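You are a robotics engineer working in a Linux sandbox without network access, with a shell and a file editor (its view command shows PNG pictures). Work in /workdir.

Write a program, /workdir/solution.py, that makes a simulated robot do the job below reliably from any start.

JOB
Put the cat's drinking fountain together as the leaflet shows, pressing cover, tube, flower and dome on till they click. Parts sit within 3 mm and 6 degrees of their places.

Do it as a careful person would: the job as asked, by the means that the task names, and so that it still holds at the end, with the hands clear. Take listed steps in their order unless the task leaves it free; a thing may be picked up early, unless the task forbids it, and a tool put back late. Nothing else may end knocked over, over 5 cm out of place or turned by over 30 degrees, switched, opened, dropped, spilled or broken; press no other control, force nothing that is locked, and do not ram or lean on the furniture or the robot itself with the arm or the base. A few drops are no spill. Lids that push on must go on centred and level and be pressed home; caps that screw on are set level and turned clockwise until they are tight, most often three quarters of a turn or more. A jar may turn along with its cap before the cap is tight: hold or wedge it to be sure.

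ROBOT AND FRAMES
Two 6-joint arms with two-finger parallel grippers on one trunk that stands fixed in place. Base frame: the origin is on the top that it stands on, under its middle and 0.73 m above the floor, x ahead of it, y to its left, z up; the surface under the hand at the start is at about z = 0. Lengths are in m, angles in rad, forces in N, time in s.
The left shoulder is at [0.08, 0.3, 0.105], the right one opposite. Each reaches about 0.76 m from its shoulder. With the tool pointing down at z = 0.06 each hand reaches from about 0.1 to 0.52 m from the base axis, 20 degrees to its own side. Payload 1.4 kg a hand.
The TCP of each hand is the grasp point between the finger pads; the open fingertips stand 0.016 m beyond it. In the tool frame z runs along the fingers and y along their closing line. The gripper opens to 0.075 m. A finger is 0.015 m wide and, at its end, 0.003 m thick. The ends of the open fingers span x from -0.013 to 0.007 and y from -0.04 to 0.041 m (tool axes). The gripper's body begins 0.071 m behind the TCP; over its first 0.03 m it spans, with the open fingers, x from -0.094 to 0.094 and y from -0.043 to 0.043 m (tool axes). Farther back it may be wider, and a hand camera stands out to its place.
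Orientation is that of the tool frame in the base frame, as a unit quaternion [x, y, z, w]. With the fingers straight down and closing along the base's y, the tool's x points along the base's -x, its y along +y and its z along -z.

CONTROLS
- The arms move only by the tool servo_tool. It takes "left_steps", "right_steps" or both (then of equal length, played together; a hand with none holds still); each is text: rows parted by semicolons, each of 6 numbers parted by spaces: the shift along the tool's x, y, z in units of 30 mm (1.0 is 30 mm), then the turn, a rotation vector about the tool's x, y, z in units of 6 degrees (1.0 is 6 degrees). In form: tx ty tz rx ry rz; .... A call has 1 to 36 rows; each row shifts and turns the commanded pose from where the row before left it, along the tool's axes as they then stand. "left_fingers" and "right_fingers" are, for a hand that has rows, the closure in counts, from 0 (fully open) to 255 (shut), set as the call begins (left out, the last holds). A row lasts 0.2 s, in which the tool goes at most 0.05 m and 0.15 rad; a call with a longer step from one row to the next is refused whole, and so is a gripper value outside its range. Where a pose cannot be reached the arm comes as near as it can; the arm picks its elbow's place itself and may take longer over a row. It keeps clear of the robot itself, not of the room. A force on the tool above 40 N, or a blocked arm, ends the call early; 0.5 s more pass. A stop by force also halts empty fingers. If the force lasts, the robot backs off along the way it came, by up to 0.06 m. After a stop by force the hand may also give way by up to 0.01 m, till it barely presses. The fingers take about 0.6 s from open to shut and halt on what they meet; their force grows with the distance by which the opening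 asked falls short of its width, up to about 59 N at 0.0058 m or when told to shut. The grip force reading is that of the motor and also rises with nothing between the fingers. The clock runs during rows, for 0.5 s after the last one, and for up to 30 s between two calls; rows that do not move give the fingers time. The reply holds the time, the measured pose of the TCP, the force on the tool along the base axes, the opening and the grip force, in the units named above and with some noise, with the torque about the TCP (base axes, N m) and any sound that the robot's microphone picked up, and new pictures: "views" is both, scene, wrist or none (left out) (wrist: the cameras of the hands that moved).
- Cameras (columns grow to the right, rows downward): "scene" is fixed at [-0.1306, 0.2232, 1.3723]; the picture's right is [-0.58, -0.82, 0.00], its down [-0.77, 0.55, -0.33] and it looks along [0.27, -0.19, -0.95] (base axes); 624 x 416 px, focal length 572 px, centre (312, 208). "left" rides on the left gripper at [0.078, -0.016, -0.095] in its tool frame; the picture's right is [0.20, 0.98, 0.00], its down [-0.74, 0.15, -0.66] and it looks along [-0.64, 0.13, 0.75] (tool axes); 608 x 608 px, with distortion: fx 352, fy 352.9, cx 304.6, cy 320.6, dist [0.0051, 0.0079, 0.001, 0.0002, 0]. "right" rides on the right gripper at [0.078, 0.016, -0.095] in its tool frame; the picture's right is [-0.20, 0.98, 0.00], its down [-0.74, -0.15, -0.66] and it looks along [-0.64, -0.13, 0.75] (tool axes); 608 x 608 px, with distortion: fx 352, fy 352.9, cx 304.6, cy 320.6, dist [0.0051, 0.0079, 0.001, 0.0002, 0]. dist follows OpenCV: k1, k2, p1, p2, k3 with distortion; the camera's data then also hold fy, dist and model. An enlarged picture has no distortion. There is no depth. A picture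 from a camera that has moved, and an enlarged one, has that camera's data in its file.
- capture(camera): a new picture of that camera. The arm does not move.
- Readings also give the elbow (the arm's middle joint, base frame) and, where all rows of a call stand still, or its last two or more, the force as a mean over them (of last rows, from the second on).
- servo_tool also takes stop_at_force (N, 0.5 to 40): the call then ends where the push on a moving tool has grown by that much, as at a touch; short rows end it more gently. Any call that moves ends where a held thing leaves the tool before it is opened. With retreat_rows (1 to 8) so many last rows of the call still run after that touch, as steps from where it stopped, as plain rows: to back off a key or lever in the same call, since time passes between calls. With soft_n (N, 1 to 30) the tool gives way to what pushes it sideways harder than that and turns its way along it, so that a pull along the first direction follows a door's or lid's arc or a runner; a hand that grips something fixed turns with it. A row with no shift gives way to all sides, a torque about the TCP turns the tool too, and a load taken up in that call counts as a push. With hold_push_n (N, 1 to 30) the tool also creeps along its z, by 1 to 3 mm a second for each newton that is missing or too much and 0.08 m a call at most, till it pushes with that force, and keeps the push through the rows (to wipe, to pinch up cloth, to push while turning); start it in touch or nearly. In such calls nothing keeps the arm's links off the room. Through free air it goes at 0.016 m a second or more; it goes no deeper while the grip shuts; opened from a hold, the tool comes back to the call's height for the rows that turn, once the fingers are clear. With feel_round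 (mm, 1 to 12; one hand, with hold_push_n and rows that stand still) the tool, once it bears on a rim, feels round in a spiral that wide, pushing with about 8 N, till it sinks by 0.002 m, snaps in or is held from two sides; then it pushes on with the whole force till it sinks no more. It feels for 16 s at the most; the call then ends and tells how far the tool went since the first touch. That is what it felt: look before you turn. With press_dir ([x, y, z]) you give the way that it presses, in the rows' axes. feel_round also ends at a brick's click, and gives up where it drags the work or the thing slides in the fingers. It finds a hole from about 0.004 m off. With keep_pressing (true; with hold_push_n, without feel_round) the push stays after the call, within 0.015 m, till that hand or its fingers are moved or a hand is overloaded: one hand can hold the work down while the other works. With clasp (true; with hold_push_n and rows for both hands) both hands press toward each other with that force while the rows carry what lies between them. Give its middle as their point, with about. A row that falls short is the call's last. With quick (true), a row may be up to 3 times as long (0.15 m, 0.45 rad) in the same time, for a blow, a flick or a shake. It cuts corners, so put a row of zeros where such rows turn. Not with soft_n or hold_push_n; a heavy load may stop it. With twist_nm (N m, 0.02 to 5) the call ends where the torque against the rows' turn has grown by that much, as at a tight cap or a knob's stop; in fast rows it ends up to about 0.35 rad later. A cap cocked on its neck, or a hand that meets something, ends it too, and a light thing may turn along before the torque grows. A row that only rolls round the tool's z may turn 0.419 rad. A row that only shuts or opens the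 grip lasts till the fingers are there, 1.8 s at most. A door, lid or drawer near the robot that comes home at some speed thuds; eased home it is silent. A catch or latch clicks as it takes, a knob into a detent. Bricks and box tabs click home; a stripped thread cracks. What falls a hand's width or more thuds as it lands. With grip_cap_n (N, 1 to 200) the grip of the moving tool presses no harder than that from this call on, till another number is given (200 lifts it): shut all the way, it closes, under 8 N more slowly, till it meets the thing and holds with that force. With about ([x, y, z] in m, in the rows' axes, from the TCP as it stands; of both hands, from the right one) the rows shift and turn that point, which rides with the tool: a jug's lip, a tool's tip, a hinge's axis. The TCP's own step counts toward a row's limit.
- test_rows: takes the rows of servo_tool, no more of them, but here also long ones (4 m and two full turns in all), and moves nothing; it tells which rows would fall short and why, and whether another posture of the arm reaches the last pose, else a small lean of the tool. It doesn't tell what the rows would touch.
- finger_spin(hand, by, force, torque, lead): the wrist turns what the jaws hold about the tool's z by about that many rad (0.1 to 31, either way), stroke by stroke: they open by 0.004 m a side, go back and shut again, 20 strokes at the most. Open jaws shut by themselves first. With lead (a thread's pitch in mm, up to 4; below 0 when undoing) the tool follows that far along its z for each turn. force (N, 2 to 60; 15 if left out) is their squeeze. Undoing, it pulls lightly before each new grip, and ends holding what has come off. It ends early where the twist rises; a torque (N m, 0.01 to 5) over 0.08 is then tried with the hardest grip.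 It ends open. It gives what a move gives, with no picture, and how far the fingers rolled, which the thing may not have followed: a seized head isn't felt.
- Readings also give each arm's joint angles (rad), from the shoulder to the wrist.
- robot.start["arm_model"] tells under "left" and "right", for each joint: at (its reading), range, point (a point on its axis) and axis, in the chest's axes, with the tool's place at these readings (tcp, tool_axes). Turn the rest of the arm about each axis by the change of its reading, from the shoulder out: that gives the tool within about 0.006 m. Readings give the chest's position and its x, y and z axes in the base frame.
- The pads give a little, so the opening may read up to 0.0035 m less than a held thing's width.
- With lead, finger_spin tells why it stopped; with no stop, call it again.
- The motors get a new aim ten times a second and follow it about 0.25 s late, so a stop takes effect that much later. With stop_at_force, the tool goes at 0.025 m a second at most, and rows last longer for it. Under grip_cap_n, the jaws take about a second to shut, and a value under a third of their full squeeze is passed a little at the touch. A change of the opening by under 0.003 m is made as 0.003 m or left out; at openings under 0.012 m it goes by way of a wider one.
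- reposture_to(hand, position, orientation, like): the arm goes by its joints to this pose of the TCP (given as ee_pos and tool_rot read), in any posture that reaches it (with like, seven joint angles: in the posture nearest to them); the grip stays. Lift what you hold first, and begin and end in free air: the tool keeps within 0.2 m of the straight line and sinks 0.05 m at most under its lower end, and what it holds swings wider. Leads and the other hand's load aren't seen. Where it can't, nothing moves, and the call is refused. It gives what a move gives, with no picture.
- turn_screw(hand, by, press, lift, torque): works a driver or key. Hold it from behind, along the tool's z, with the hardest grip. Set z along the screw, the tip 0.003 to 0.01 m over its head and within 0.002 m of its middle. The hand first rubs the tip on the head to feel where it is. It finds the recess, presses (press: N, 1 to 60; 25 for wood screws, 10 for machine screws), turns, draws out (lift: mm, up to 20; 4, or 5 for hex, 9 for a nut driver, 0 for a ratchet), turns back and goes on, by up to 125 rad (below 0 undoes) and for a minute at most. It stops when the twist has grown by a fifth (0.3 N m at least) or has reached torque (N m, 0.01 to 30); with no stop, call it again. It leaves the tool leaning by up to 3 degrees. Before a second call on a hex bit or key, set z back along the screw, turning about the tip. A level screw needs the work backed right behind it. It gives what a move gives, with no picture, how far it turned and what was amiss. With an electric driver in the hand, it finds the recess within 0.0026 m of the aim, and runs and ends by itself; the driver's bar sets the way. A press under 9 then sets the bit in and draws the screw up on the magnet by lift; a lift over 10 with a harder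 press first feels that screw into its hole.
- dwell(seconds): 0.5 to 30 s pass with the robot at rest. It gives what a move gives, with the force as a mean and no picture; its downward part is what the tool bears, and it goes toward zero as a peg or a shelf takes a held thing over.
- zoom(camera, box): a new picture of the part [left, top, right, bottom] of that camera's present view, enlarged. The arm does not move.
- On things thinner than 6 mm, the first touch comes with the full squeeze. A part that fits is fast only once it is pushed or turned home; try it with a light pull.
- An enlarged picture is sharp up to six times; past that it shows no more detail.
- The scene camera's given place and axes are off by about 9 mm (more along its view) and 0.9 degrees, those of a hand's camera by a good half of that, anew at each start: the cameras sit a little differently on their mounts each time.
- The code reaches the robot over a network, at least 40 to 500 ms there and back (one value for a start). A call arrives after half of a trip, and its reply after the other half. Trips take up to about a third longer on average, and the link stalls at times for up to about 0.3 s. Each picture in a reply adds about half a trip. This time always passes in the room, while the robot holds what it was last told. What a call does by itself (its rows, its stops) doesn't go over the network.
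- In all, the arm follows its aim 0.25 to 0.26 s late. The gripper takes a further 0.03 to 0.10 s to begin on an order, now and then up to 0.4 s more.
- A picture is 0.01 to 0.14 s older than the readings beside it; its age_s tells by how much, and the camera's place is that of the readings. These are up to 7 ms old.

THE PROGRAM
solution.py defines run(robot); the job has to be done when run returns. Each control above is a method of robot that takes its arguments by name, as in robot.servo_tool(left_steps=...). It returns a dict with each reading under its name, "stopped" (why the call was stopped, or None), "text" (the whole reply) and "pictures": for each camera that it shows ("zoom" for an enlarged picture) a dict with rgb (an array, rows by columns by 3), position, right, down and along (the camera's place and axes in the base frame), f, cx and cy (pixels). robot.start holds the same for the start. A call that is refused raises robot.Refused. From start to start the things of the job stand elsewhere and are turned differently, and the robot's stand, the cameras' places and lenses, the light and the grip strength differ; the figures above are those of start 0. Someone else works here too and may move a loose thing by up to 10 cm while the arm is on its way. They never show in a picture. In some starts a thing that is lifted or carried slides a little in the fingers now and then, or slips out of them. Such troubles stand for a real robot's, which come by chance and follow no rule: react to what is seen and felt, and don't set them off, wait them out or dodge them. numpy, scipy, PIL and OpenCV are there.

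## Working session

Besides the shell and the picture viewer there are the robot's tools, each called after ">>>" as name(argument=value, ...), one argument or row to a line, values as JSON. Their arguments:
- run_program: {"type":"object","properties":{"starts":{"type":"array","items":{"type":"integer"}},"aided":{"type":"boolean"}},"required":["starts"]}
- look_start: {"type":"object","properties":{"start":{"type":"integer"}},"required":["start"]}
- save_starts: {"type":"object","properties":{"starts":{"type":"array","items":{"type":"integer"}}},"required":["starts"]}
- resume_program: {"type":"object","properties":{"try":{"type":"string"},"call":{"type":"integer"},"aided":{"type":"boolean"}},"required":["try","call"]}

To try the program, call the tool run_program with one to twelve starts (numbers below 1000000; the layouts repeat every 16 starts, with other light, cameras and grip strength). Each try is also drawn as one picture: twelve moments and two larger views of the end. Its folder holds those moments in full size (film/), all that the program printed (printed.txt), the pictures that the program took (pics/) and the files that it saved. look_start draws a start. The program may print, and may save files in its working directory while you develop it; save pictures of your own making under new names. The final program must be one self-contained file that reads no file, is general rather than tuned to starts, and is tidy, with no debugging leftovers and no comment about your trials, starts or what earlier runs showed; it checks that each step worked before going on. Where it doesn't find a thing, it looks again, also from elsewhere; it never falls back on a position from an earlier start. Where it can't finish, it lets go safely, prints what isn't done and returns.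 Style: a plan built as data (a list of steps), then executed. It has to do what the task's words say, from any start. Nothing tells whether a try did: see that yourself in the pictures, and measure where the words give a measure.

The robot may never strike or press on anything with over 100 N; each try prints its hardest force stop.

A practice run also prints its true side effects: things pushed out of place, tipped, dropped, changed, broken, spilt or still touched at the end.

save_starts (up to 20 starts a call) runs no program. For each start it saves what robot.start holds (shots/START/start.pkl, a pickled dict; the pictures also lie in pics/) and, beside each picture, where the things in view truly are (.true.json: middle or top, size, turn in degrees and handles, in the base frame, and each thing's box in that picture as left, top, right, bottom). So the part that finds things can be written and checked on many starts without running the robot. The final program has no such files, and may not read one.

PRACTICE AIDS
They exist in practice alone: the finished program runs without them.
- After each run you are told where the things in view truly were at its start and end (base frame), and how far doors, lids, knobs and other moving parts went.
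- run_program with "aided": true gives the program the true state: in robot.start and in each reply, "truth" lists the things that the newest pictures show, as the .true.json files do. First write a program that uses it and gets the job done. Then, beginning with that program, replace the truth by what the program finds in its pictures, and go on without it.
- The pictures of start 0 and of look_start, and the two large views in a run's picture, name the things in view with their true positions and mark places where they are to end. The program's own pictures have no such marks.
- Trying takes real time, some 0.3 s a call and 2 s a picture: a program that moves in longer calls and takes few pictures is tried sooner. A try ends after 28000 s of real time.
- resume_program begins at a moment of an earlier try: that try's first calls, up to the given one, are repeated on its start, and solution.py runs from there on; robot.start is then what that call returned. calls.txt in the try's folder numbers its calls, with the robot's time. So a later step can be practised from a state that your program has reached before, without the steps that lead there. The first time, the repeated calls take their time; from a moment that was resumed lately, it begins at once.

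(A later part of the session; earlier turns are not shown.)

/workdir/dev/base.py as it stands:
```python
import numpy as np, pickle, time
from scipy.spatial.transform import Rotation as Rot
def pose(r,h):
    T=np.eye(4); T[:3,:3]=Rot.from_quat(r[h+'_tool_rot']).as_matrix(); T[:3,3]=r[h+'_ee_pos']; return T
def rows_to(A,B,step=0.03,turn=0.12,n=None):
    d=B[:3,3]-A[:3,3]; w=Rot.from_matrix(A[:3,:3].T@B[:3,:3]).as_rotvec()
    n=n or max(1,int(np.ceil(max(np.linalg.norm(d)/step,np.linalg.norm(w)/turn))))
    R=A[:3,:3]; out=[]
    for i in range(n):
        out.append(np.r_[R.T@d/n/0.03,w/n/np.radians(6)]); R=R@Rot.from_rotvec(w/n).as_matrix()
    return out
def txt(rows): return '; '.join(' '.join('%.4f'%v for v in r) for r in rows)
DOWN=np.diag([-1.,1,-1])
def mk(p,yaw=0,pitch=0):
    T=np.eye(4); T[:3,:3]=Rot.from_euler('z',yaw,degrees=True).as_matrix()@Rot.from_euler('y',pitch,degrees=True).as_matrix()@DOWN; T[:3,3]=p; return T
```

>>> run_program(
  starts=[5],
)

```text
start 5: the program ran to its end; ended at 43 s after 52 calls; force stops 0; side effects: none; picture: runs/004_start5/film.png
truly, at the start (base frame, m): cordless pump middle [0.167, 0.097, 0.024], turned 14.0 degrees; impeller middle [0.283, -0.151, 0.021], turned 81.0 degrees; foam ring middle [0.178, -0.138, 0.019], turned -99.0 degrees; filter dish middle [0.422, 0.281, 0.022], turned -80.0 degrees; carbon filter middle [0.243, 0.307, 0.019], turned 90.0 degrees; carbon filter middle [0.2, -0.337, 0.019], turned -178.0 degrees; drinking plate middle [0.4, -0.225, 0.021], turned -90.0 degrees; impeller cover middle [0.174, -0.061, 0.021], turned 106.0 degrees; riser tube middle [0.285, 0.164, 0.017], turned -29.0 degrees; flower spout middle [0.18, 0.208, 0.022], turned 165.0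 degrees; flower dome middle [0.249, -0.025, 0.018], turned 167.0 degrees; fountain leaflet middle [0.64, -0.133, 0.133], turned -86.0 degrees; fountain basin middle [0.375, -0.015, 0.047], turned -90.0 degrees; drying board middle [0.33, -0.015, 0.012], turned -90.0 degrees; linen napkin middle [0.568, -0.602, 0.131], its own corners [[0.735, -0.441, 0.132], [0.431, -0.437, 0.134], [0.413, -0.744, 0.131], [0.718, -0.749, 0.131]], 100% lying open
truly, at the end (base frame, m): cordless pump middle [0.167, 0.097, 0.024], turned 14.0 degrees; impeller middle [0.283, -0.151, 0.021], turned 81.0 degrees; foam ring middle [0.178, -0.138, 0.019], turned -99.0 degrees; filter dish middle [0.422, 0.281, 0.022], turned -80.0 degrees; carbon filter middle [0.243, 0.307, 0.019], turned 90.0 degrees; carbon filter middle [0.2, -0.337, 0.019], turned -178.0 degrees; drinking plate middle [0.4, -0.225, 0.021], turned -90.0 degrees; impeller cover middle [0.174, -0.061, 0.021], turned 106.0 degrees; riser tube middle [0.285, 0.164, 0.017], turned -29.0 degrees; flower spout middle [0.18, 0.208, 0.022], turned 165.0 degrees; flower dome middle [0.249, -0.025, 0.018], turned 167.0 degrees; fountain leaflet middle [0.64, -0.133, 0.133], turned -86.0 degrees; fountain basin middle [0.375, -0.015, 0.047], turned -90.0 degrees; drying board middle [0.33, -0.015, 0.012], turned -90.0 degrees; linen napkin middle [0.568, -0.602, 0.131], its own corners [[0.735, -0.441, 0.132], [0.431, -0.437, 0.134], [0.413, -0.744, 0.131], [0.718, -0.749, 0.131]], 100% lying open
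ne
x+1 t=16.10 [397.7 295.  149.5] [-0.46  0.46  0.11] [-5.2, -1.2, -3.4] None
y+1 t=16.90 [397.7 295.4 149.5] [-0.46  0.46  0.11] [-4.1, -0.9, -2.1] None
y+1 t=17.70 [397.7 295.5 149.5] [-0.46  0.46  0.23] [-3.8, -0.8, -2.0] None
y+1 t=18.40 [397.9 297.  149.5] [-0.46  0.46  0.23] [-5.4, -0.6, -3.8] None
y+1 t=19.20 [398.  297.8 149.2] [-0.46  0.46  0.23] [-3.9, -0.2, -1.9] None
y+1 t=20.00 [398.  298.3 149.4] [-0.46  0.46  0.23] [-4.2, -1.2, -2.7] None
y+1 t=20.80 [398.2 300.  149.6] [-0.46  0.46  0.23] [-6.3, -0.6, -3.1] None
y-1 t=21.50 [398.3 299.8 149.6] [-0.46  0.46  0.23] [-3.9, -0.6, -2.4] None
y-1 t=22.30 [398.3 299.3 149.4] [-0.46  0.46  0.11] [-4.2, -0.8, -2.5] None
y-1 t=23.10 [398.3 299.  149.4] [-0.46  0.46  0.11] [-4.6, 0.0, -3.0] None
y-1 t=23.90 [398.4 298.1 149.2] [-0.46  0.46  0.  ] [-4.2, 0.5, -2.9] None
y-1 t=24.60 [398.7 298.1 149.1] [-0.46  0.46  0.  ] [-4.4, 0.6, -2.7] None
y-1 t=25.40 [398.7 297.6 149.1] [-0.46  0.46  0.  ] [-5.7, 1.2, -1.6] None
y-1 t=26.20 [398.6 296.3 149.3] [-0.46  0.46 -0.11] [-3.4, 1.5, -2.7] None
y-1 t=27.00 [398.7 295.9 149.3] [-0.46  0.46 -0.11] [-5.9, 1.3, -3.8] None
z-1 t=27.80 [398.5 295.7 149.3] [-0.46  0.46 -0.11] [-3.0, 0.5, -0.9] None
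z-1 t=28.50 [398.7 295.8 149.1] [-0.46  0.34 -0.11] [-0.1, 0.5, 0.5] None
z-1 t=29.30 [399.2 295.7 149. ] [-0.46  0.34 -0.11] [0.0, 0.5, 0.2] None
z-1 t=30.10 [399.  295.7 148.5] [-0.46  0.34 -0.11] [1.6, 0.1, 2.0] None
z-1 t=31.00 [399.  295.4 147.5] [-0.46  0.46 -0.11] [-2.5, 1.3, 0.2] None
z-1 t=31.80 [399.2 295.7 146.9] [-0.46  0.34 -0.11] [1.2, 0.8, 2.5] None
z-1 t=32.50 [399.8 295.5 146.1] [-0.46  0.34 -0.11] [0.6, 0.5, 1.6] None
z-1 t=33.30 [399.4 295.4 143.5] [-0.46  0.46 -0.11] [1.4, -0.2, 1.8] None
ry+1 t=34.10 [397.9 295.4 141.9] [-0.46  1.38 -0.11] [-9.6, 1.3, -4.7] None
ry+1 t=34.90 [396.8 295.4 140.2] [-0.46  2.41 -0.11] [-6.1, -0.2, -2.0] None
ry+1 t=35.60 [396.9 295.4 140.2] [-0.46  2.41 -0.11] [-4.3, -0.3, -3.2] None
ry+1 t=36.40 [396.9 295.3 140.2] [-0.46  2.41 -0.11] [-2.6, -0.2, -0.3] None
ry-1 t=37.20 [398.4 295.4 137.9] [-0.46  1.95 -0.11] [6.1, 0.0, 2.2] None
ry-1 t=38.00 [398.2 295.5 134.8] [-0.46  1.83 -0.11] [4.7, 0.0, 1.4] None
ry-1 t=38.70 [398.6 295.2 136.3] [-0.46  0.8  -0.11] [6.8, 0.9, 3.5] None
ry-1 t=39.50 [398.4 295.  135.7] [-0.46 -0.34  0.23] [5.6, 0.2, 2.9] None
dwell t=43.10 [398.2 294.9 135.7] [-0.46 -0.34  0.11] [5.8, 0.0, 2.3] None
{'stopped': None, 'text': 'every row is in reach', 'every row is in reach': '', 'pictures': {}}
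```

```bash
cd /workdir; head -40 runs/004_start5/printed.txt | cut -c1-400; python3 -c "
import pkgutil
print(sorted(m.name for m in pkgutil.iter_modules() if 'site-packages' in str(m.module_finder) or 'dist-packages' in str(m.module_finder)))"; which gcc g++ cc
```

```text
start t=0.00 [396.5 294.5 117.1] [-0.46  1.03  0.11] [0.3, -0.2, 0.0] None
zero t=1.30 [396.5 294.6 117.1] [-0.46  1.03  0.11] [-0.8, -0.5, 0.5] None
zero t=2.10 [396.5 294.6 117.1] [-0.46  1.03  0.11] [-0.1, 1.2, 0.2] None
zero t=2.90 [396.5 294.6 117.1] [-0.46  1.03  0.11] [0.3, -0.1, -0.5] None
time: 2.9
left_ee_pos: [0.3965, 0.2946, 0.1171]
left_tool_rot: [-0.001, 1.0, -0.004, -0.009]
left_contact_force: [0.3, -0.1, -0.5]
left_mean force: [0.12, 0.29, 0.41]
left_ft_torque: [-0.01, 0.02, -0.01]
left_finger_gap: 0.075
left_grip_force: 0.1
left_joint angles: [0.01, 0.442, 0.0, 1.318, 1.4, 1.562, 0.012]
left_elbow: [0.193, 0.299, 0.344]
right_ee_pos: [0.3974, -0.295, 0.1192]
right_tool_rot: [0.001, 1.0, 0.004, -0.015]
right_contact_force: [0.2, 0.0, 0.6]
right_mean force: [-0.16, -0.14, 0.07]
right_ft_torque: [0.01, -0.02, -0.01]
right_finger_gap: 0.075
right_grip_force: 0.0
right_joint angles: [0.009, 0.459, 0.0, 1.286, 1.426, 1.562, 0.012]
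right_elbow: [0.197, -0.2988, 0.342]
left joints allow a turn about the tool's z of: [2.094, -2.094]
chest position: [-0.0001, 0.0001, 0.105]
chest axes: [[1.0, 0.0, 0.0], [0.0, 1.0, 0.0], [0.0, 0.0, 1.0]]
dict_keys(['stopped', 'text', 'time', 'left_ee_pos', 'left_tool_rot', 'left_contact_force', 'left_mean force', 'left_ft_torque', 'left_finger_gap', 'left_grip_force', 'left_joint angles', 'left_elbow', 'right_ee_pos', 'right_tool_rot', 'right_contact_force', 'right_mean force', 'right_ft_torque', 'right_finger_gap', 'right_grip_force', 'right_joint angles', 'right_elbow', "left joints allow a turn
up30 t=3.70 [395.5 293.8 147. ] [-0.46  0.8   0.  ] [-9.3, 0.4, -5.3] None
up30 t=4.50 [395.8 294.1 148.5] [-0.57  0.69  0.  ] [-3.9, 0.0, -2.8] None
zero t=5.20 [395.8 294.1 148.5] [-0.57  0.57  0.  ] [-3.8, 0.4, -2.3] None
x-1 t=6.00 [395.5 294.1 148.6] [-0.57  0.69  0.  ] [-3.9, -1.0, -2.2] None
x-1 t=6.80 [395.5 294.3 148.6] [-0.57  0.69  0.  ] [0.6, 1.3, -0.7] None
x-1 t=7.60 [395.3 294.6 148.3] [-0.57  0.69  0.11] [3.8, -0.5, 2.4] None
x-1 t=8.30 [394.2 294.2 147.6] [-0.46  1.03  0.  ] [1.8, -0.3, 0.3] None
x-1 t=9.10 [393.5 295.2 147. ] [-0.57  1.15  0.11] [5.8, -1.3, 2.0] None
x-1 t=9.90 [392.3 295.3 146.5] [-0.46  1.26  0.11] [5.5, -1.5, 2.8] None
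x+1 t=10.70 [392.3 295.2 146.5] [-0.46  1.26  0.11] [3.1, -0.4, 0.6] None
x+1 t=11.40 [392.4 295.2 146.6] [-0.46  1.38  0.11] [-3.5, 0.2, -1.9] None
x+1 t=12.20 [392.8 295.2 146.9] [-0.46  1.26  0.11] [-3.5, -0.4, -2.1] None
x+1 t=13.00 [394.9 295.4 148.9] [-0.46  0.69  0.23] [-8.0, -1.6, -4.9] None
['OpenGL', 'PIL', 'absl', 'etils', 'fsspec', 'glfw', 'importlib_resources', 'mujoco', 'numpy', 'scipy', 'typing_extensions', 'zipp']which: no gcc in (/usr/local/sbin:/usr/local/bin:/usr/sbin:/usr/bin:/sbin:/bin)
which: no g++ in (/usr/local/sbin:/usr/local/bin:/usr/sbin:/usr/bin:/sbin:/bin)
which: no cc in (/usr/local/sbin:/usr/local/bin:/usr/sbin:/usr/bin:/sbin:/bin)
```

View /workdir/runs/003_start11/pics/000_scene.png

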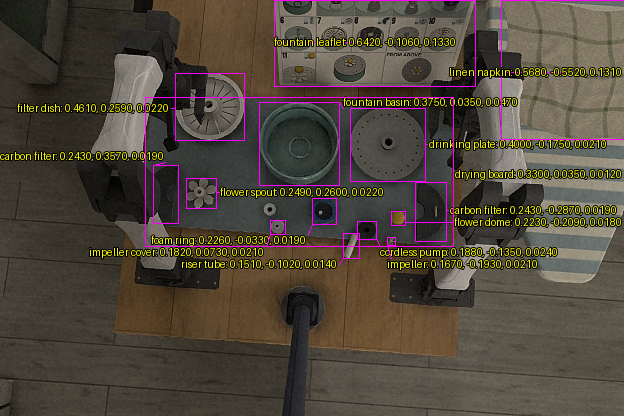

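```bash
cd /workdir; cat > dev/kin.py <<'EOF'
import numpy as np, pickle
from scipy.spatial.transform import Rotation as Rot
from scipy.optimize import least_squares
J=[0,1,3,4,5,6]
def rod(a,t):
    K=np.array([[0,-a[2],a[1]],[a[2],0,-a[0]],[-a[1],a[0],0]]); return np.eye(3)+np.sin(t)*K+(1-np.cos(t))*K@K
class Kin:
    def __init__(s,start,h):
        m=start['arm_model'][h]; c=np.array([0,0,start['chest position'][2]])
        s.q0=np.array(m['at'])[J]; s.lim=np.array(m['range'])[J]
        s.p=np.array(m['point'])[J]+c; a=np.array(m['axis'])[J]; s.a=a/np.linalg.norm(a,axis=1)[:,None]
        s.T0=np.eye(4); s.T0[:3,:3]=Rot.from_matrix(np.array(m['tool_axes']).T).as_matrix(); s.T0[:3,3]=np.array(m['tcp'])+c
    def frames(s,q):
        M=np.eye(4); P=[];A=[]
        for i in range(6):
            P.append(M[:3,:3]@s.p[i]+M[:3,3]); A.append(M[:3,:3]@s.a[i])
            E=np.eye(4); E[:3,:3]=rod(s.a[i],q[i]-s.q0[i]); E[:3,3]=s.p[i]-E[:3,:3]@s.p[i]; M=M@E
        return M@s.T0,np.array(P),np.array(A)
    def fk(s,q): return s.frames(q)[0]
    def jac(s,q):
        T,P,A=s.frames(q); return T,np.vstack([np.cross(A,T[:3,3]-P).T,A.T])
    def ik(s,G,q=None,it=60):
        q=s.q0.copy() if q is None else q.copy(); W=np.array([1,1,1,.2,.2,.2])
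        for i in range(it):
            T,Jm=s.jac(q); e=np.r_[G[:3,3]-T[:3,3],Rot.from_matrix(G[:3,:3]@T[:3,:3].T).as_rotvec()]*W
            if np.linalg.norm(e)<1e-5: break
            Jm=Jm*W[:,None]; d=np.linalg.solve(Jm.T@Jm+1e-4*np.eye(6),Jm.T@e); d*=min(1,0.4/np.abs(d).max())
            q=np.clip(q+d,s.lim[:,0],s.lim[:,1])
        return q,np.linalg.norm(e)
EOF
cat > dev/t1.py <<'EOF'
from kin import *
from base import *
st=pickle.load(open('../shots/0/start.pkl','rb'))
np.set_printoptions(precision=3,suppress=True,linewidth=160)
for h,sy in(('left',.3),('right',-.3)):
    K=Kin(st,h)
    T,P,A=K.frames(np.array([0,0,np.pi/2,np.pi/2,np.pi/2,0])); print(P,A,T)
K=Kin(st,'left')
for r in (0.1,0.15,0.2,0.25,0.3,0.35,0.4,0.425,0.445,0.47):
  out=[]
  for pitch in (-20,-10,0,10,20,30,45):
    for roll in (0,90):
        zs=[]
        for z in np.arange(0.01,0.35,0.01):
            T=mk([0.06+r,0.3,z],0,-pitch); T[:3,:3]=Rot.from_euler('z',roll,degrees=True).as_matrix()@T[:3,:3]
            q,e=K.ik(T,it=30)
            if e<1e-4: zs.append(z)
        out.append('%2d-%2d'%(round(min(zs)*100),round(max(zs)*100)) if zs else '  -  ')
  print(r,' | '.join(out[i]+' '+out[i+1] for i in range(0,len(out),2)))
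print(mk([0,0,0],0,-30))
EOF
cd dev; python3 t1.py
```

```text
[[0.06  0.3   0.064]
 [0.08  0.3   0.105]
 [0.08  0.3   0.369]
 [0.325 0.3   0.429]
 [0.365 0.3   0.355]
 [0.325 0.3   0.32 ]] [[ 0.  0. -1.]
 [ 0.  1.  0.]
 [ 0.  1. -0.]
 [ 0.  1. -0.]
 [ 1. -0. -0.]
 [-0.  0.  1.]] [[-1.     0.     0.     0.281]
 [ 0.     1.    -0.     0.3  ]
 [-0.    -0.    -1.     0.189]
 [ 0.     0.     0.     1.   ]]
[[ 0.06  -0.3    0.064]
 [ 0.08  -0.3    0.105]
 [ 0.08  -0.3    0.369]
 [ 0.325 -0.3    0.429]
 [ 0.364 -0.3    0.355]
 [ 0.325 -0.3    0.32 ]] [[ 0.  0.  1.]
 [ 0.  1.  0.]
 [ 0.  1. -0.]
 [ 0.  1. -0.]
 [-1.  0. -0.]
 [ 0. -0. -1.]] [[-1.     0.     0.     0.281]
 [ 0.     1.    -0.    -0.3  ]
 [-0.    -0.    -1.     0.189]
 [ 0.     0.     0.     1.   ]]
0.1  1-11  1-11 |  1-13  1-12 |  1-14  1-12 |  1-16  1-12 |  1-19  1-10 |  1-22  1- 8 |  6-29   -  
0.15  1-12  1-14 |  1-14  1-15 |  1-16  1-15 |  1-19  1-15 |  1-22  1-13 |  1-26  1-11 |  1-33   -  
0.2  1-11  1-16 |  1-14  1-17 |  1-17  1-17 |  1-21  1-16 |  1-25  1-16 |  1-29  1-14 |  1-34   -  
0.25  1-10  1-17 |  1-14  1-17 |  1-17  1-17 |  1-21  1-17 |  1-25  1-16 |  1-30  1-15 |  1-34  1-12
0.3  1- 7  1-17 |  1-12  1-17 |  1-16  1-17 |  1-21  1-17 |  1-25  1-16 |  1-30  1-15 |  1-34  1-12
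0.35  1- 2  1-16 |  1- 9  1-16 |  1-14  1-16 |  1-19  1-16 |  1-25  1-15 |  1-30  1-14 |  1-34  1-11
0.4   -    1-13 |  1- 3  1-14 |  1-11  1-14 |  1-17  1-14 |  1-22  1-13 |  1-28  1-12 |  1-34  1- 9
0.425   -    1-12 |   -    1-12 |  1- 8  1-12 |  1-15  1-12 |  1-21  1-11 |  1-26  1-10 |  1-34  1- 8
0.445   -    1-10 |   -    1-10 |  1- 5  1-10 |  1-13  1-10 |  1-19  1-10 |  1-25  1- 9 |  1-33  1- 6
0.47   -    1- 7 |   -    1- 8 |   -    1- 8 |  1-10  1- 8 |  1-17  1- 7 |  1-23  1- 6 |  1-31  1- 3
[[-0.866  0.     0.5    0.   ]
 [ 0.     1.     0.     0.   ]
 [-0.5    0.    -0.866  0.   ]
 [ 0.     0.     0.     1.   ]]
```

```bash
cd /workdir; cat > dev/exp.py <<'EOF'
from PIL import Image
SH={'left':np.array([.06,.3]),'right':np.array([.06,-.3])}
class Bot:
    def __init__(s,robot):
        s.robot=robot; s.r=robot.start; s.K={h:Kin(robot.start,h) for h in SH}; s.cmd={h:pose(s.r,h) for h in SH}; s.log=[]
    def q(s,h): return np.array(s.r[h+'_joint angles'])[J]
    def nat(s,h,p,pitch,dyaw=0):
        d=np.array(p[:2])-SH[h]; return mk(p,np.degrees(np.arctan2(d[1],d[0]))+dyaw,-pitch)
    def send(s,h,rows,**kw):
        for i in range(0,len(rows),36):
            s.r=s.robot.servo_tool(**{h+'_steps':txt(rows[i:i+36])},**kw)
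        return s.r
    def lin(s,h,G,step=0.03,**kw):
        rows=rows_to(s.cmd[h],G,step); s.cmd[h]=G.copy(); return s.send(h,rows,**kw)
    def go(s,h,G,**kw):
        K=s.K[h]; qa,_=K.ik(s.cmd[h],s.q(h)); qb,e=K.ik(G,qa)
        if e>1e-3: print('unreachable',h,G[:3,3],e); G=K.fk(qb)
        P=[K.fk(qa+(qb-qa)*t) for t in np.linspace(0,1,30)]
        L=sum(max(np.linalg.norm(a[:3,3]-b[:3,3])/0.04,Rot.from_matrix(a[:3,:3].T@b[:3,:3]).magnitude()/0.12) for a,b in zip(P,P[1:]))
        n=int(L)+1; rows=[]; A=s.cmd[h]; z0,z1=A[2,3],G[2,3]
        for i in range(1,n+1):
            B=K.fk(qa+(qb-qa)*i/n) if i<n else G
            B[2,3]=max(B[2,3],min(z0,z1)); rows+=rows_to(A,B,0.049,0.149); A=B
        s.cmd[h]=G.copy(); return s.send(h,rows,**kw)
    def err(s,h):
        T=pose(s.r,h); C=s.cmd[h]
        return np.round((T[:3,3]-C[:3,3])*1000,1),np.round(Rot.from_matrix(T[:3,:3]@C[:3,:3].T).as_rotvec(degrees=True),2)
    def cap(s,cam,tag=''):
        r=s.robot.capture(camera=cam); s.log.append(dict(tag=tag,cam=cam,pic=r['pictures'][cam],truth=r.get('truth'),r={k:v for k,v in s.r.items() if k not in('pictures','truth')})); return r
    def zoom(s,cam,box,tag=''):
        r=s.robot.zoom(camera=cam,box=[int(v) for v in box]); s.log.append(dict(tag=tag,cam=cam,box=box,pic=r['pictures']['zoom'],r={k:v for k,v in s.r.items() if k not in('pictures','truth')})); return r
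    def save(s): pickle.dump(s.log,open('log.pkl','wb'))
EOF
cat dev/base.py dev/kin.py dev/exp.py > solution.py; cat >> solution.py <<'EOF'
def run(robot):
    b=Bot(robot); truth=robot.start['truth']; print(truth[0] if isinstance(truth,list) else truth.keys())
    T=[t for t in truth if 'size' in t and t['centre'][2]>0 and t['centre'][0]<0.55 and t['name']!='drying board']
    T.append(dict(name='holder',centre=[0.222,0.05,0.015],size=[.03,.03,.03])); T.append(dict(name='peg',centre=[0.222,-0.08,0.015],size=[.03,.03,.03]))
    seen=set()
    for h in ('left','right'):
        for t in sorted(T,key=lambda t:-abs(t['centre'][1])):
            c=np.array(t['centre'])
            if (c[1]>0)!=(h=='left') or (t['name'],c[1]) in seen: continue
            seen.add((t['name'],c[1]))
            big=t['size'][1]>0.1
            for pitch,z,back in ((0,0.10,-0.02),(35,0.075,0.03)):
                d=c[:2]-SH[h]; L=np.linalg.norm(d); d/=L
                if t['name']=='fountain basin': z+=0.06; pitch=max(pitch,15); back-=0.03
                if L<0.2 and pitch>0: continue
                G=b.nat(h,[*(c[:2]-d*back),z],pitch)
                b.go(h,G); r=b.cap(h,t['name']); print(t['name'],b.err(h),b.r['stopped'])
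                bx=[u['box'] for u in r['truth'] if u['name']==t['name']]
                p=r['pictures'][h]
                if bx: x0,y0,x1,y1=bx[0]; u,v=(x0+x1)/2,(y0+y1)/2; w=max(x1-x0,y1-y0,85)*0.6
                else:
                    e=c-p['position']; u=p['cx']+p['f']*(e@p['right'])/(e@p['along']); v=p['cy']+p['f']*(e@p['down'])/(e@p['along']); w=80
                b.zoom(h,np.clip([u-w,v-w,u+w,v+w],0,608),t['name'])
                if t['name']!='fountain basin':
                    G=G.copy(); G[2,3]=0.13; b.lin(h,G)
        b.go(h,b.nat(h,[0.35,SH[h][1],0.16],15))
    b.save()
EOF
```

```text
(no output)
```

>>> run_program(
  starts=[5],
  aided=true,
)

```text
start 5: the program crashed; ended at 2 s after 2 calls; force stops 0; side effects: none; picture: runs/005_start5/film.png
truly, at the start (base frame, m): cordless pump middle [0.167, 0.097, 0.024], turned 14.0 degrees; impeller middle [0.283, -0.151, 0.021], turned 81.0 degrees; foam ring middle [0.178, -0.138, 0.019], turned -99.0 degrees; filter dish middle [0.422, 0.281, 0.022], turned -80.0 degrees; carbon filter middle [0.243, 0.307, 0.019], turned 90.0 degrees; carbon filter middle [0.2, -0.337, 0.019], turned -178.0 degrees; drinking plate middle [0.4, -0.225, 0.021], turned -90.0 degrees; impeller cover middle [0.174, -0.061, 0.021], turned 106.0 degrees; riser tube middle [0.285, 0.164, 0.017], turned -29.0 degrees; flower spout middle [0.18, 0.208, 0.022], turned 165.0 degrees; flower dome middle [0.249, -0.025, 0.018], turned 167.0 degrees; fountain leaflet middle [0.64, -0.133, 0.133], turned -86.0 degrees; fountain basin middle [0.375, -0.015, 0.047], turned -90.0 degrees; drying board middle [0.33, -0.015, 0.012], turned -90.0 degrees; linen napkin middle [0.568, -0.602, 0.131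], its own corners [[0.735, -0.441, 0.132], [0.431, -0.437, 0.134], [0.413, -0.744, 0.131], [0.718, -0.749, 0.131]], 100% lying open
truly, at the end (base frame, m): cordless pump middle [0.167, 0.097, 0.024], turned 14.0 degrees; impeller middle [0.283, -0.151, 0.021], turned 81.0 degrees; foam ring middle [0.178, -0.138, 0.019], turned -99.0 degrees; filter dish middle [0.422, 0.281, 0.022], turned -80.0 degrees; carbon filter middle [0.243, 0.307, 0.019], turned 90.0 degrees; carbon filter middle [0.2, -0.337, 0.019], turned -178.0 degrees; drinking plate middle [0.4, -0.225, 0.021], turned -90.0 degrees; impeller cover middle [0.174, -0.061, 0.021], turned 106.0 degrees; riser tube middle [0.285, 0.164, 0.017], turned -29.0 degrees; flower spout middle [0.18, 0.208, 0.022], turned 165.0 degrees; flower dome middle [0.249, -0.025, 0.018], turned 167.0 degrees; fountain leaflet middle [0.64, -0.133, 0.133], turned -86.0 degrees; fountain basin middle [0.375, -0.015, 0.047], turned -90.0 degrees; drying board middle [0.33, -0.015, 0.012], turned -90.0 degrees; linen napkin middle [0.568, -0.602, 0.131], its own corners [[0.735, -0.441, 0.132], [0.431, -0.437, 0.134], [0.413, -0.744, 0.131], [0.718, -0.749, 0.131]], 100% lying open
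{'name': 'cordless pump', 'centre': [0.167, 0.097, 0.024], 'size': [0.042, 0.042, 0.029], 'yaw': 14.0, 'tilt': 0, 'foot_top_z': [0.009, 0.038]}
carbon filter (array([ 1. , -3.2,  1.3]), array([-0.35,  0.34, -0.13])) None
Traceback (most recent call last):
  File "solution.py", line 94, in run
    bx=[u['box'] for u in r['truth'] if u['name']==t['name']]
        ~^^^^^^^
KeyError: 'box'
```

```bash
cd /workdir; python3 - <<'EOF'
s=open('solution.py').read()
s=s.replace("bx=[u['box'] for u in r['truth'] if u['name']==t['name']]","bx=[]")
s=s.replace("; w=80\n","; w=max(62,min(300,0.5*t['size'][1]*p['f']/(e@p['along'])+42))\n")
s=s.replace("print(truth[0] if isinstance(truth,list) else truth.keys())","")
s=s.replace("    seen=set()\n","    seen=set(); print([t['name'] for t in T])\n")
open('solution.py','w').write(s)
EOF
```

```text
(no output)
```

>>> run_program(
  starts=[5],
  aided=true,
)

```text
start 5: the program ran to its end; ended at 74 s after 100 calls; force stops 0; side effects: none; picture: runs/006_start5/film.png
truly, at the start (base frame, m): cordless pump middle [0.167, 0.097, 0.024], turned 14.0 degrees; impeller middle [0.283, -0.151, 0.021], turned 81.0 degrees; foam ring middle [0.178, -0.138, 0.019], turned -99.0 degrees; filter dish middle [0.422, 0.281, 0.022], turned -80.0 degrees; carbon filter middle [0.243, 0.307, 0.019], turned 90.0 degrees; carbon filter middle [0.2, -0.337, 0.019], turned -178.0 degrees; drinking plate middle [0.4, -0.225, 0.021], turned -90.0 degrees; impeller cover middle [0.174, -0.061, 0.021], turned 106.0 degrees; riser tube middle [0.285, 0.164, 0.017], turned -29.0 degrees; flower spout middle [0.18, 0.208, 0.022], turned 165.0 degrees; flower dome middle [0.249, -0.025, 0.018], turned 167.0 degrees;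 fountain leaflet middle [0.64, -0.133, 0.133], turned -86.0 degrees; fountain basin middle [0.375, -0.015, 0.047], turned -90.0 degrees; drying board middle [0.33, -0.015, 0.012], turned -90.0 degrees; linen napkin middle [0.568, -0.602, 0.131], its own corners [[0.735, -0.441, 0.132], [0.431, -0.437, 0.134], [0.413, -0.744, 0.131], [0.718, -0.749, 0.131]], 100% lying open
truly, at the end (base frame, m): cordless pump middle [0.167, 0.097, 0.024], turned 14.0 degrees; impeller middle [0.283, -0.151, 0.021], turned 81.0 degrees; foam ring middle [0.178, -0.138, 0.019], turned -99.0 degrees; filter dish middle [0.422, 0.281, 0.022], turned -80.0 degrees; carbon filter middle [0.243, 0.307, 0.019], turned 90.0 degrees; carbon filter middle [0.2, -0.337, 0.019], turned -178.0 degrees; drinking plate middle [0.4, -0.225, 0.021], turned -90.0 degrees; impeller cover middle [0.174, -0.061, 0.021], turned 106.0 degrees; riser tube middle [0.284, 0.165, 0.017], turned 145.0 degrees; flower spout middle [0.18, 0.208, 0.022], turned 165.0 degrees; flower dome middle [0.249, -0.025, 0.018], turned 167.0 degrees; fountain basin middle [0.387, -0.034, 0.047], turned -96.0 degrees; drying board middle [0.33, -0.015, 0.012], turned -90.0 degrees; fountain leaflet middle [0.64, -0.133, 0.133], turned -86.0 degrees; linen napkin middle [0.568, -0.602, 0.131], its own corners [[0.735, -0.441, 0.132], [0.431, -0.437, 0.134], [0.413, -0.744, 0.131], [0.718, -0.749, 0.131]], 100% lying open
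['cordless pump', 'impeller', 'foam ring', 'filter dish', 'carbon filter', 'carbon filter', 'drinking plate', 'impeller cover', 'riser tube', 'flower spout', 'flower dome', 'fountain basin', 'holder', 'peg']
carbon filter (array([ 1.1, -3.3,  1.4]), array([-0.23,  0.11, -0.13])) None
filter dish (array([-5. ,  0.5,  1.8]), array([-0.11,  0.23,  0.14])) None
filter dish (array([3.2, 0.1, 2.3]), array([ 0.06,  0.19, -0.22])) None
flower spout (array([ 6. , -1.5,  0.6]), array([-0.55, -0.54, -0.08])) None
riser tube (array([-5. ,  0.6,  0.3]), array([0.2 , 0.3 , 0.05])) None
riser tube (array([ 1.9, -1.3,  3.4]), array([-0.3 ,  0.02, -0.33])) None
cordless pump (array([0.7, 2.8, 0.2]), array([-0.14, -0.45,  0.1 ])) None
cordless pump (array([ 3.4, -4.2, 12.3]), array([ 4.22,  2.62, -0.28])) None
holder (array([ 4.6, -1.5,  2.9]), array([4.37, 1.8 , 0.13])) None
holder (array([ 4.2, -4.8,  7.5]), array([ 4.03,  2.46, -0.07])) None
carbon filter (array([ 1.3, -2.3,  2.1]), array([ 0.27,  0.31, -0.13])) None
drinking plate (array([ 0.6, -1.2,  0.2]), array([ 0.59, -0.17, -0.51])) None
drinking plate (array([ 0.1, -0.3, -0.1]), array([-0.07,  0.49, -0.17])) None
impeller (array([-1.8, -3.4, -0.7]), array([ 0.4 , -0.12, -0.5 ])) None
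impeller (array([0.3, 0.3, 1.6]), array([-0.08,  0.6 , -0.44])) None
foam ring (array([ 0.5, -1.8, -2. ]), array([ 0.26,  0.  , -0.19])) None
foam ring (array([ 4.9,  5.5, 25.9]), array([-8.5 ,  6.39, -0.39])) None
peg (array([4.4, 8.7, 1.1]), array([-7.88,  5.92,  0.22])) None
peg (array([ 3. ,  6. , -0.3]), array([-8.23,  6.3 , -0.29])) None
impeller cover (array([ 6.3,  3.8, -8. ]), array([-7.64,  5.22, -0.5 ])) None
impeller cover (array([ 3. ,  3.6, -0.6]), array([-8.36,  5.78, -0.31])) None
flower dome (array([-12. ,   1.3,  -1.8]), array([-7.42,  6.46, -0.  ])) None
flower dome (array([ -3.2,  -3.3, -34.6]), array([-8.02,  6.67, -0.09])) None
unreachable right [0.41207679 0.01854567 0.16      ] 0.04937445963852572
fountain basin (array([ -8.8,   9.9, -46.4]), array([-5.24,  3.85,  2.02])) None
fountain basin (array([ -8.3,   8.2, -49. ]), array([-6.04,  4.6 ,  1.34])) None
```

View /workdir/runs/006_start5/film.png

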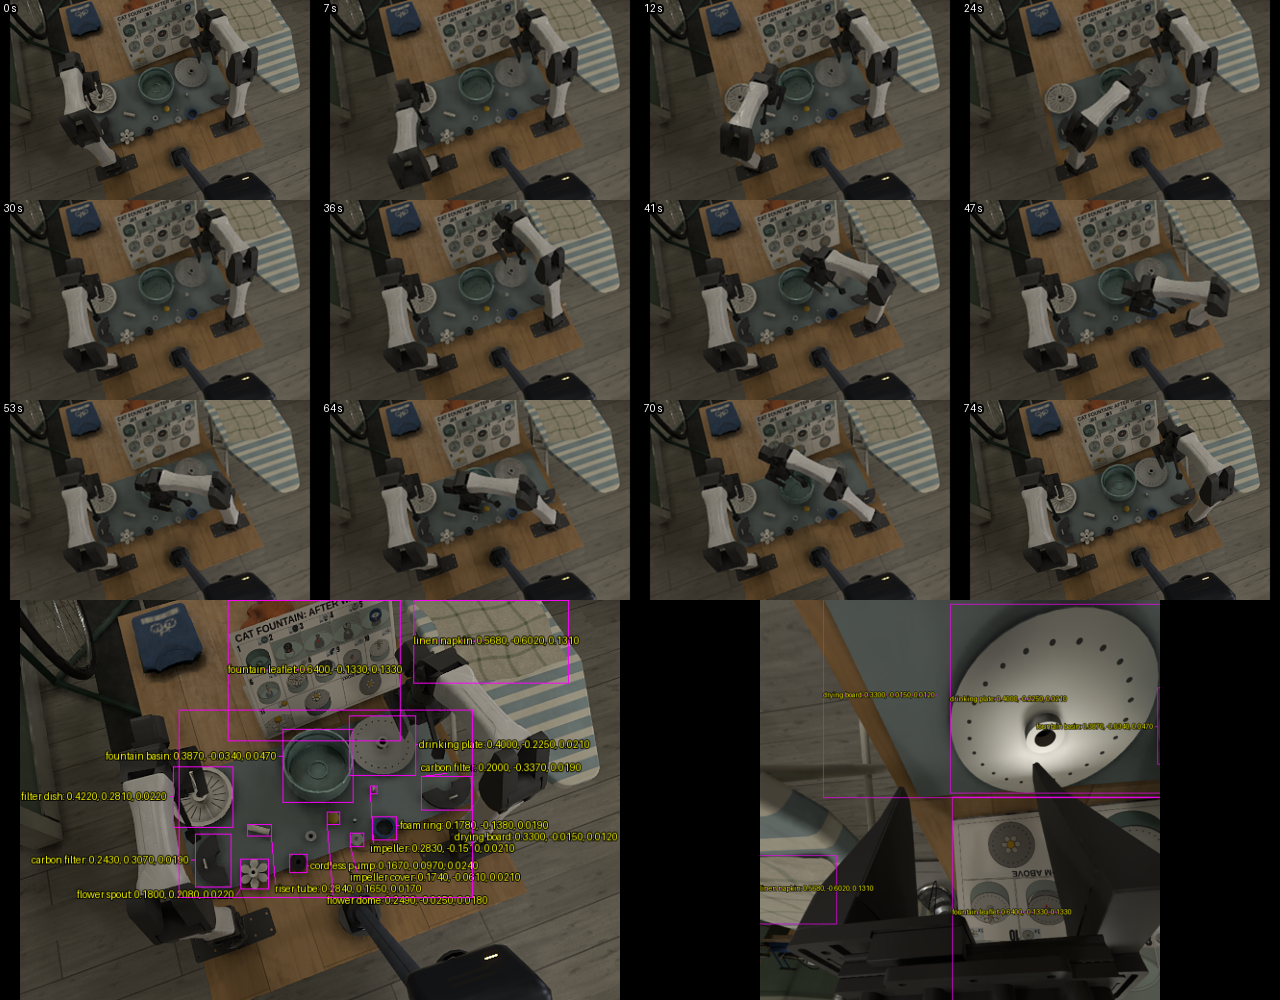

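```bash
cd /workdir; ls runs/006_start5; python3 - <<'EOF'
import pickle,numpy as np
L=pickle.load(open('runs/006_start5/log.pkl','rb'))
for i,l in enumerate(L):
    if 'box' in l: continue
    t=l['r']['text'].split('\n')
    print(i,l['tag'],l['cam'],l['r'][l['cam']+'_ee_pos'],[x for x in t if not x.startswith(('left_','right_','chest','time','left joints','right joints'))], [ (u['name'],u['centre'],u['yaw']) for u in l['truth'] if u['name'] in('fountain basin','riser tube')])
EOF
```

```text
calls.txt
film
film.png
log.pkl
pics
printed.txt
solution.py
0 carbon filter left [0.2641, 0.3045, 0.1014] [] [('riser tube', [0.285, 0.164, 0.017], -29.0), ('fountain basin', [0.375, -0.015, 0.047], -90.0)]
2 filter dish left [0.437, 0.2805, 0.1018] [] [('riser tube', [0.285, 0.164, 0.017], -29.0), ('fountain basin', [0.375, -0.015, 0.047], -90.0)]
4 filter dish left [0.3952, 0.2827, 0.0773] [] [('riser tube', [0.285, 0.164, 0.017], -29.0), ('fountain basin', [0.375, -0.015, 0.047], -90.0)]
6 flower spout left [0.2019, 0.1943, 0.1006] [] [('riser tube', [0.285, 0.164, 0.017], -29.0), ('fountain basin', [0.375, -0.015, 0.047], -90.0)]
8 riser tube left [0.2971, 0.1543, 0.1003] [] [('riser tube', [0.285, 0.164, 0.017], -29.0), ('fountain basin', [0.375, -0.015, 0.047], -90.0)]
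10 riser tube left [0.2612, 0.1782, 0.0784] [] [('riser tube', [0.285, 0.164, 0.017], -29.0), ('fountain basin', [0.375, -0.015, 0.047], -90.0)]
12 cordless pump left [0.177, 0.0821, 0.1002] [] [('riser tube', [0.285, 0.164, 0.017], -29.0), ('fountain basin', [0.375, -0.015, 0.047], -90.0)]
14 cordless pump left [0.1564, 0.1193, 0.0873] ["left hand out of reach, approached as far as the arm can: row 6 (row 6: the arm would meet the robot's body; short by 0.012 m and 0.087 rad)"] [('riser tube', [0.285, 0.164, 0.017], -29.0), ('fountain basin', [0.375, -0.015, 0.047], -90.0)]
16 holder left [0.2375, 0.0317, 0.1029] [] [('riser tube', [0.285, 0.164, 0.017], -29.0), ('fountain basin', [0.375, -0.015, 0.047], -90.0)]
18 holder left [0.2099, 0.0704, 0.0825] [] [('riser tube', [0.285, 0.164, 0.017], -29.0), ('fountain basin', [0.375, -0.015, 0.047], -90.0)]
20 carbon filter right [0.2206, -0.3444, 0.1021] [] [('riser tube', [0.285, 0.164, 0.017], -29.0), ('fountain basin', [0.375, -0.015, 0.047], -90.0)]
22 drinking plate right [0.4201, -0.2219, 0.1002] [] [('riser tube', [0.285, 0.164, 0.017], -29.0), ('fountain basin', [0.375, -0.015, 0.047], -90.0)]
24 drinking plate right [0.3708, -0.2318, 0.0749] [] [('riser tube', [0.285, 0.164, 0.017], -29.0), ('fountain basin', [0.375, -0.015, 0.047], -90.0)]
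26 impeller right [0.2978, -0.1433, 0.0993] [] [('riser tube', [0.285, 0.164, 0.017], -29.0), ('fountain basin', [0.375, -0.015, 0.047], -90.0)]
28 impeller right [0.2584, -0.1674, 0.0766] [] [('riser tube', [0.285, 0.164, 0.017], -29.0), ('fountain basin', [0.375, -0.015, 0.047], -90.0)]
30 foam ring right [0.1903, -0.1236, 0.098] [] [('riser tube', [0.285, 0.164, 0.017], -29.0), ('fountain basin', [0.375, -0.015, 0.047], -90.0)]
32 foam ring right [0.1652, -0.1567, 0.1009] ["right hand out of reach, approached as far as the arm can: row 5 (row 5: the arm would meet the robot's body; short by 0.01 m and 0.07 rad)"] [('riser tube', [0.285, 0.164, 0.017], -29.0), ('fountain basin', [0.375, -0.015, 0.047], -90.0)]
34 peg right [0.2383, -0.0552, 0.1011] [] [('riser tube', [0.285, 0.164, 0.017], -29.0), ('fountain basin', [0.375, -0.015, 0.047], -90.0)]
36 peg right [0.2072, -0.0982, 0.0747] [] [('riser tube', [0.285, 0.164, 0.017], -29.0), ('fountain basin', [0.375, -0.015, 0.047], -90.0)]
38 impeller cover right [0.1889, -0.0391, 0.092] [] [('riser tube', [0.285, 0.164, 0.017], -29.0), ('fountain basin', [0.375, -0.015, 0.047], -90.0)]
40 impeller cover right [0.1641, -0.0845, 0.0744] [] [('riser tube', [0.285, 0.164, 0.017], -29.0), ('fountain basin', [0.375, -0.015, 0.047], -90.0)]
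42 flower dome right [0.2483, -0.0072, 0.0982] [] [('riser tube', [0.285, 0.164, 0.017], 145.0), ('fountain basin', [0.375, -0.015, 0.047], -90.0)]
44 flower dome right [0.2288, -0.053, 0.0404] [] [('riser tube', [0.284, 0.165, 0.017], 145.0), ('fountain basin', [0.375, -0.015, 0.047], -90.0)]
46 fountain basin right [0.3952, 0.0212, 0.1095] ['right hand out of reach, approached as far as the arm can: row 6 (row 6: joint 4 at its end (1 is at the shoulder); short by 0.017 m and 0.052 rad)'] [('riser tube', [0.284, 0.165, 0.017], 145.0), ('fountain basin', [0.375, -0.015, 0.047], -90.0)]
48 fountain basin right [0.3667, -0.0068, 0.086] [] [('riser tube', [0.284, 0.165, 0.017], 145.0), ('fountain basin', [0.375, -0.015, 0.047], -90.0)]
```

```bash
cd /workdir; cat > dev/mont.py <<'EOF'
import numpy as np, cv2
from PIL import Image
def mont(ims,path,cols=4,size=400,gain=1.0,tags=None):
    rows=(len(ims)+cols-1)//cols; out=np.zeros((rows*size,cols*size,3),np.uint8)
    for i,a in enumerate(ims):
        a=np.asarray(a); s=size/max(a.shape[:2]); a=cv2.resize(a,(int(a.shape[1]*s),int(a.shape[0]*s)),interpolation=cv2.INTER_AREA if s<1 else cv2.INTER_CUBIC)
        a=np.clip(a*float(gain),0,255).astype(np.uint8)
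        if tags: cv2.putText(a,str(tags[i]),(3,14),0,0.5,(255,255,0),1)
        out[(i//cols)*size:(i//cols)*size+a.shape[0],(i%cols)*size:(i%cols)*size+a.shape[1]]=a
    Image.fromarray(out).save(path)
EOF
cd dev; python3 - <<'EOF'
import pickle
from mont import *
L=pickle.load(open('../runs/006_start5/log.pkl','rb'))
I=[1,3,5,7,9,11,13,15,17,19,21,23]
mont([L[i]['pic']['rgb'] for i in I],'../pics/a.png',gain=1.4,tags=I)
I=[25,27,29,31,33,35,37,39,41,43,45,47]
mont([L[i]['pic']['rgb'] for i in I],'../pics/b.png',gain=1.4,tags=I)
EOF
```

```text
(no output)
```

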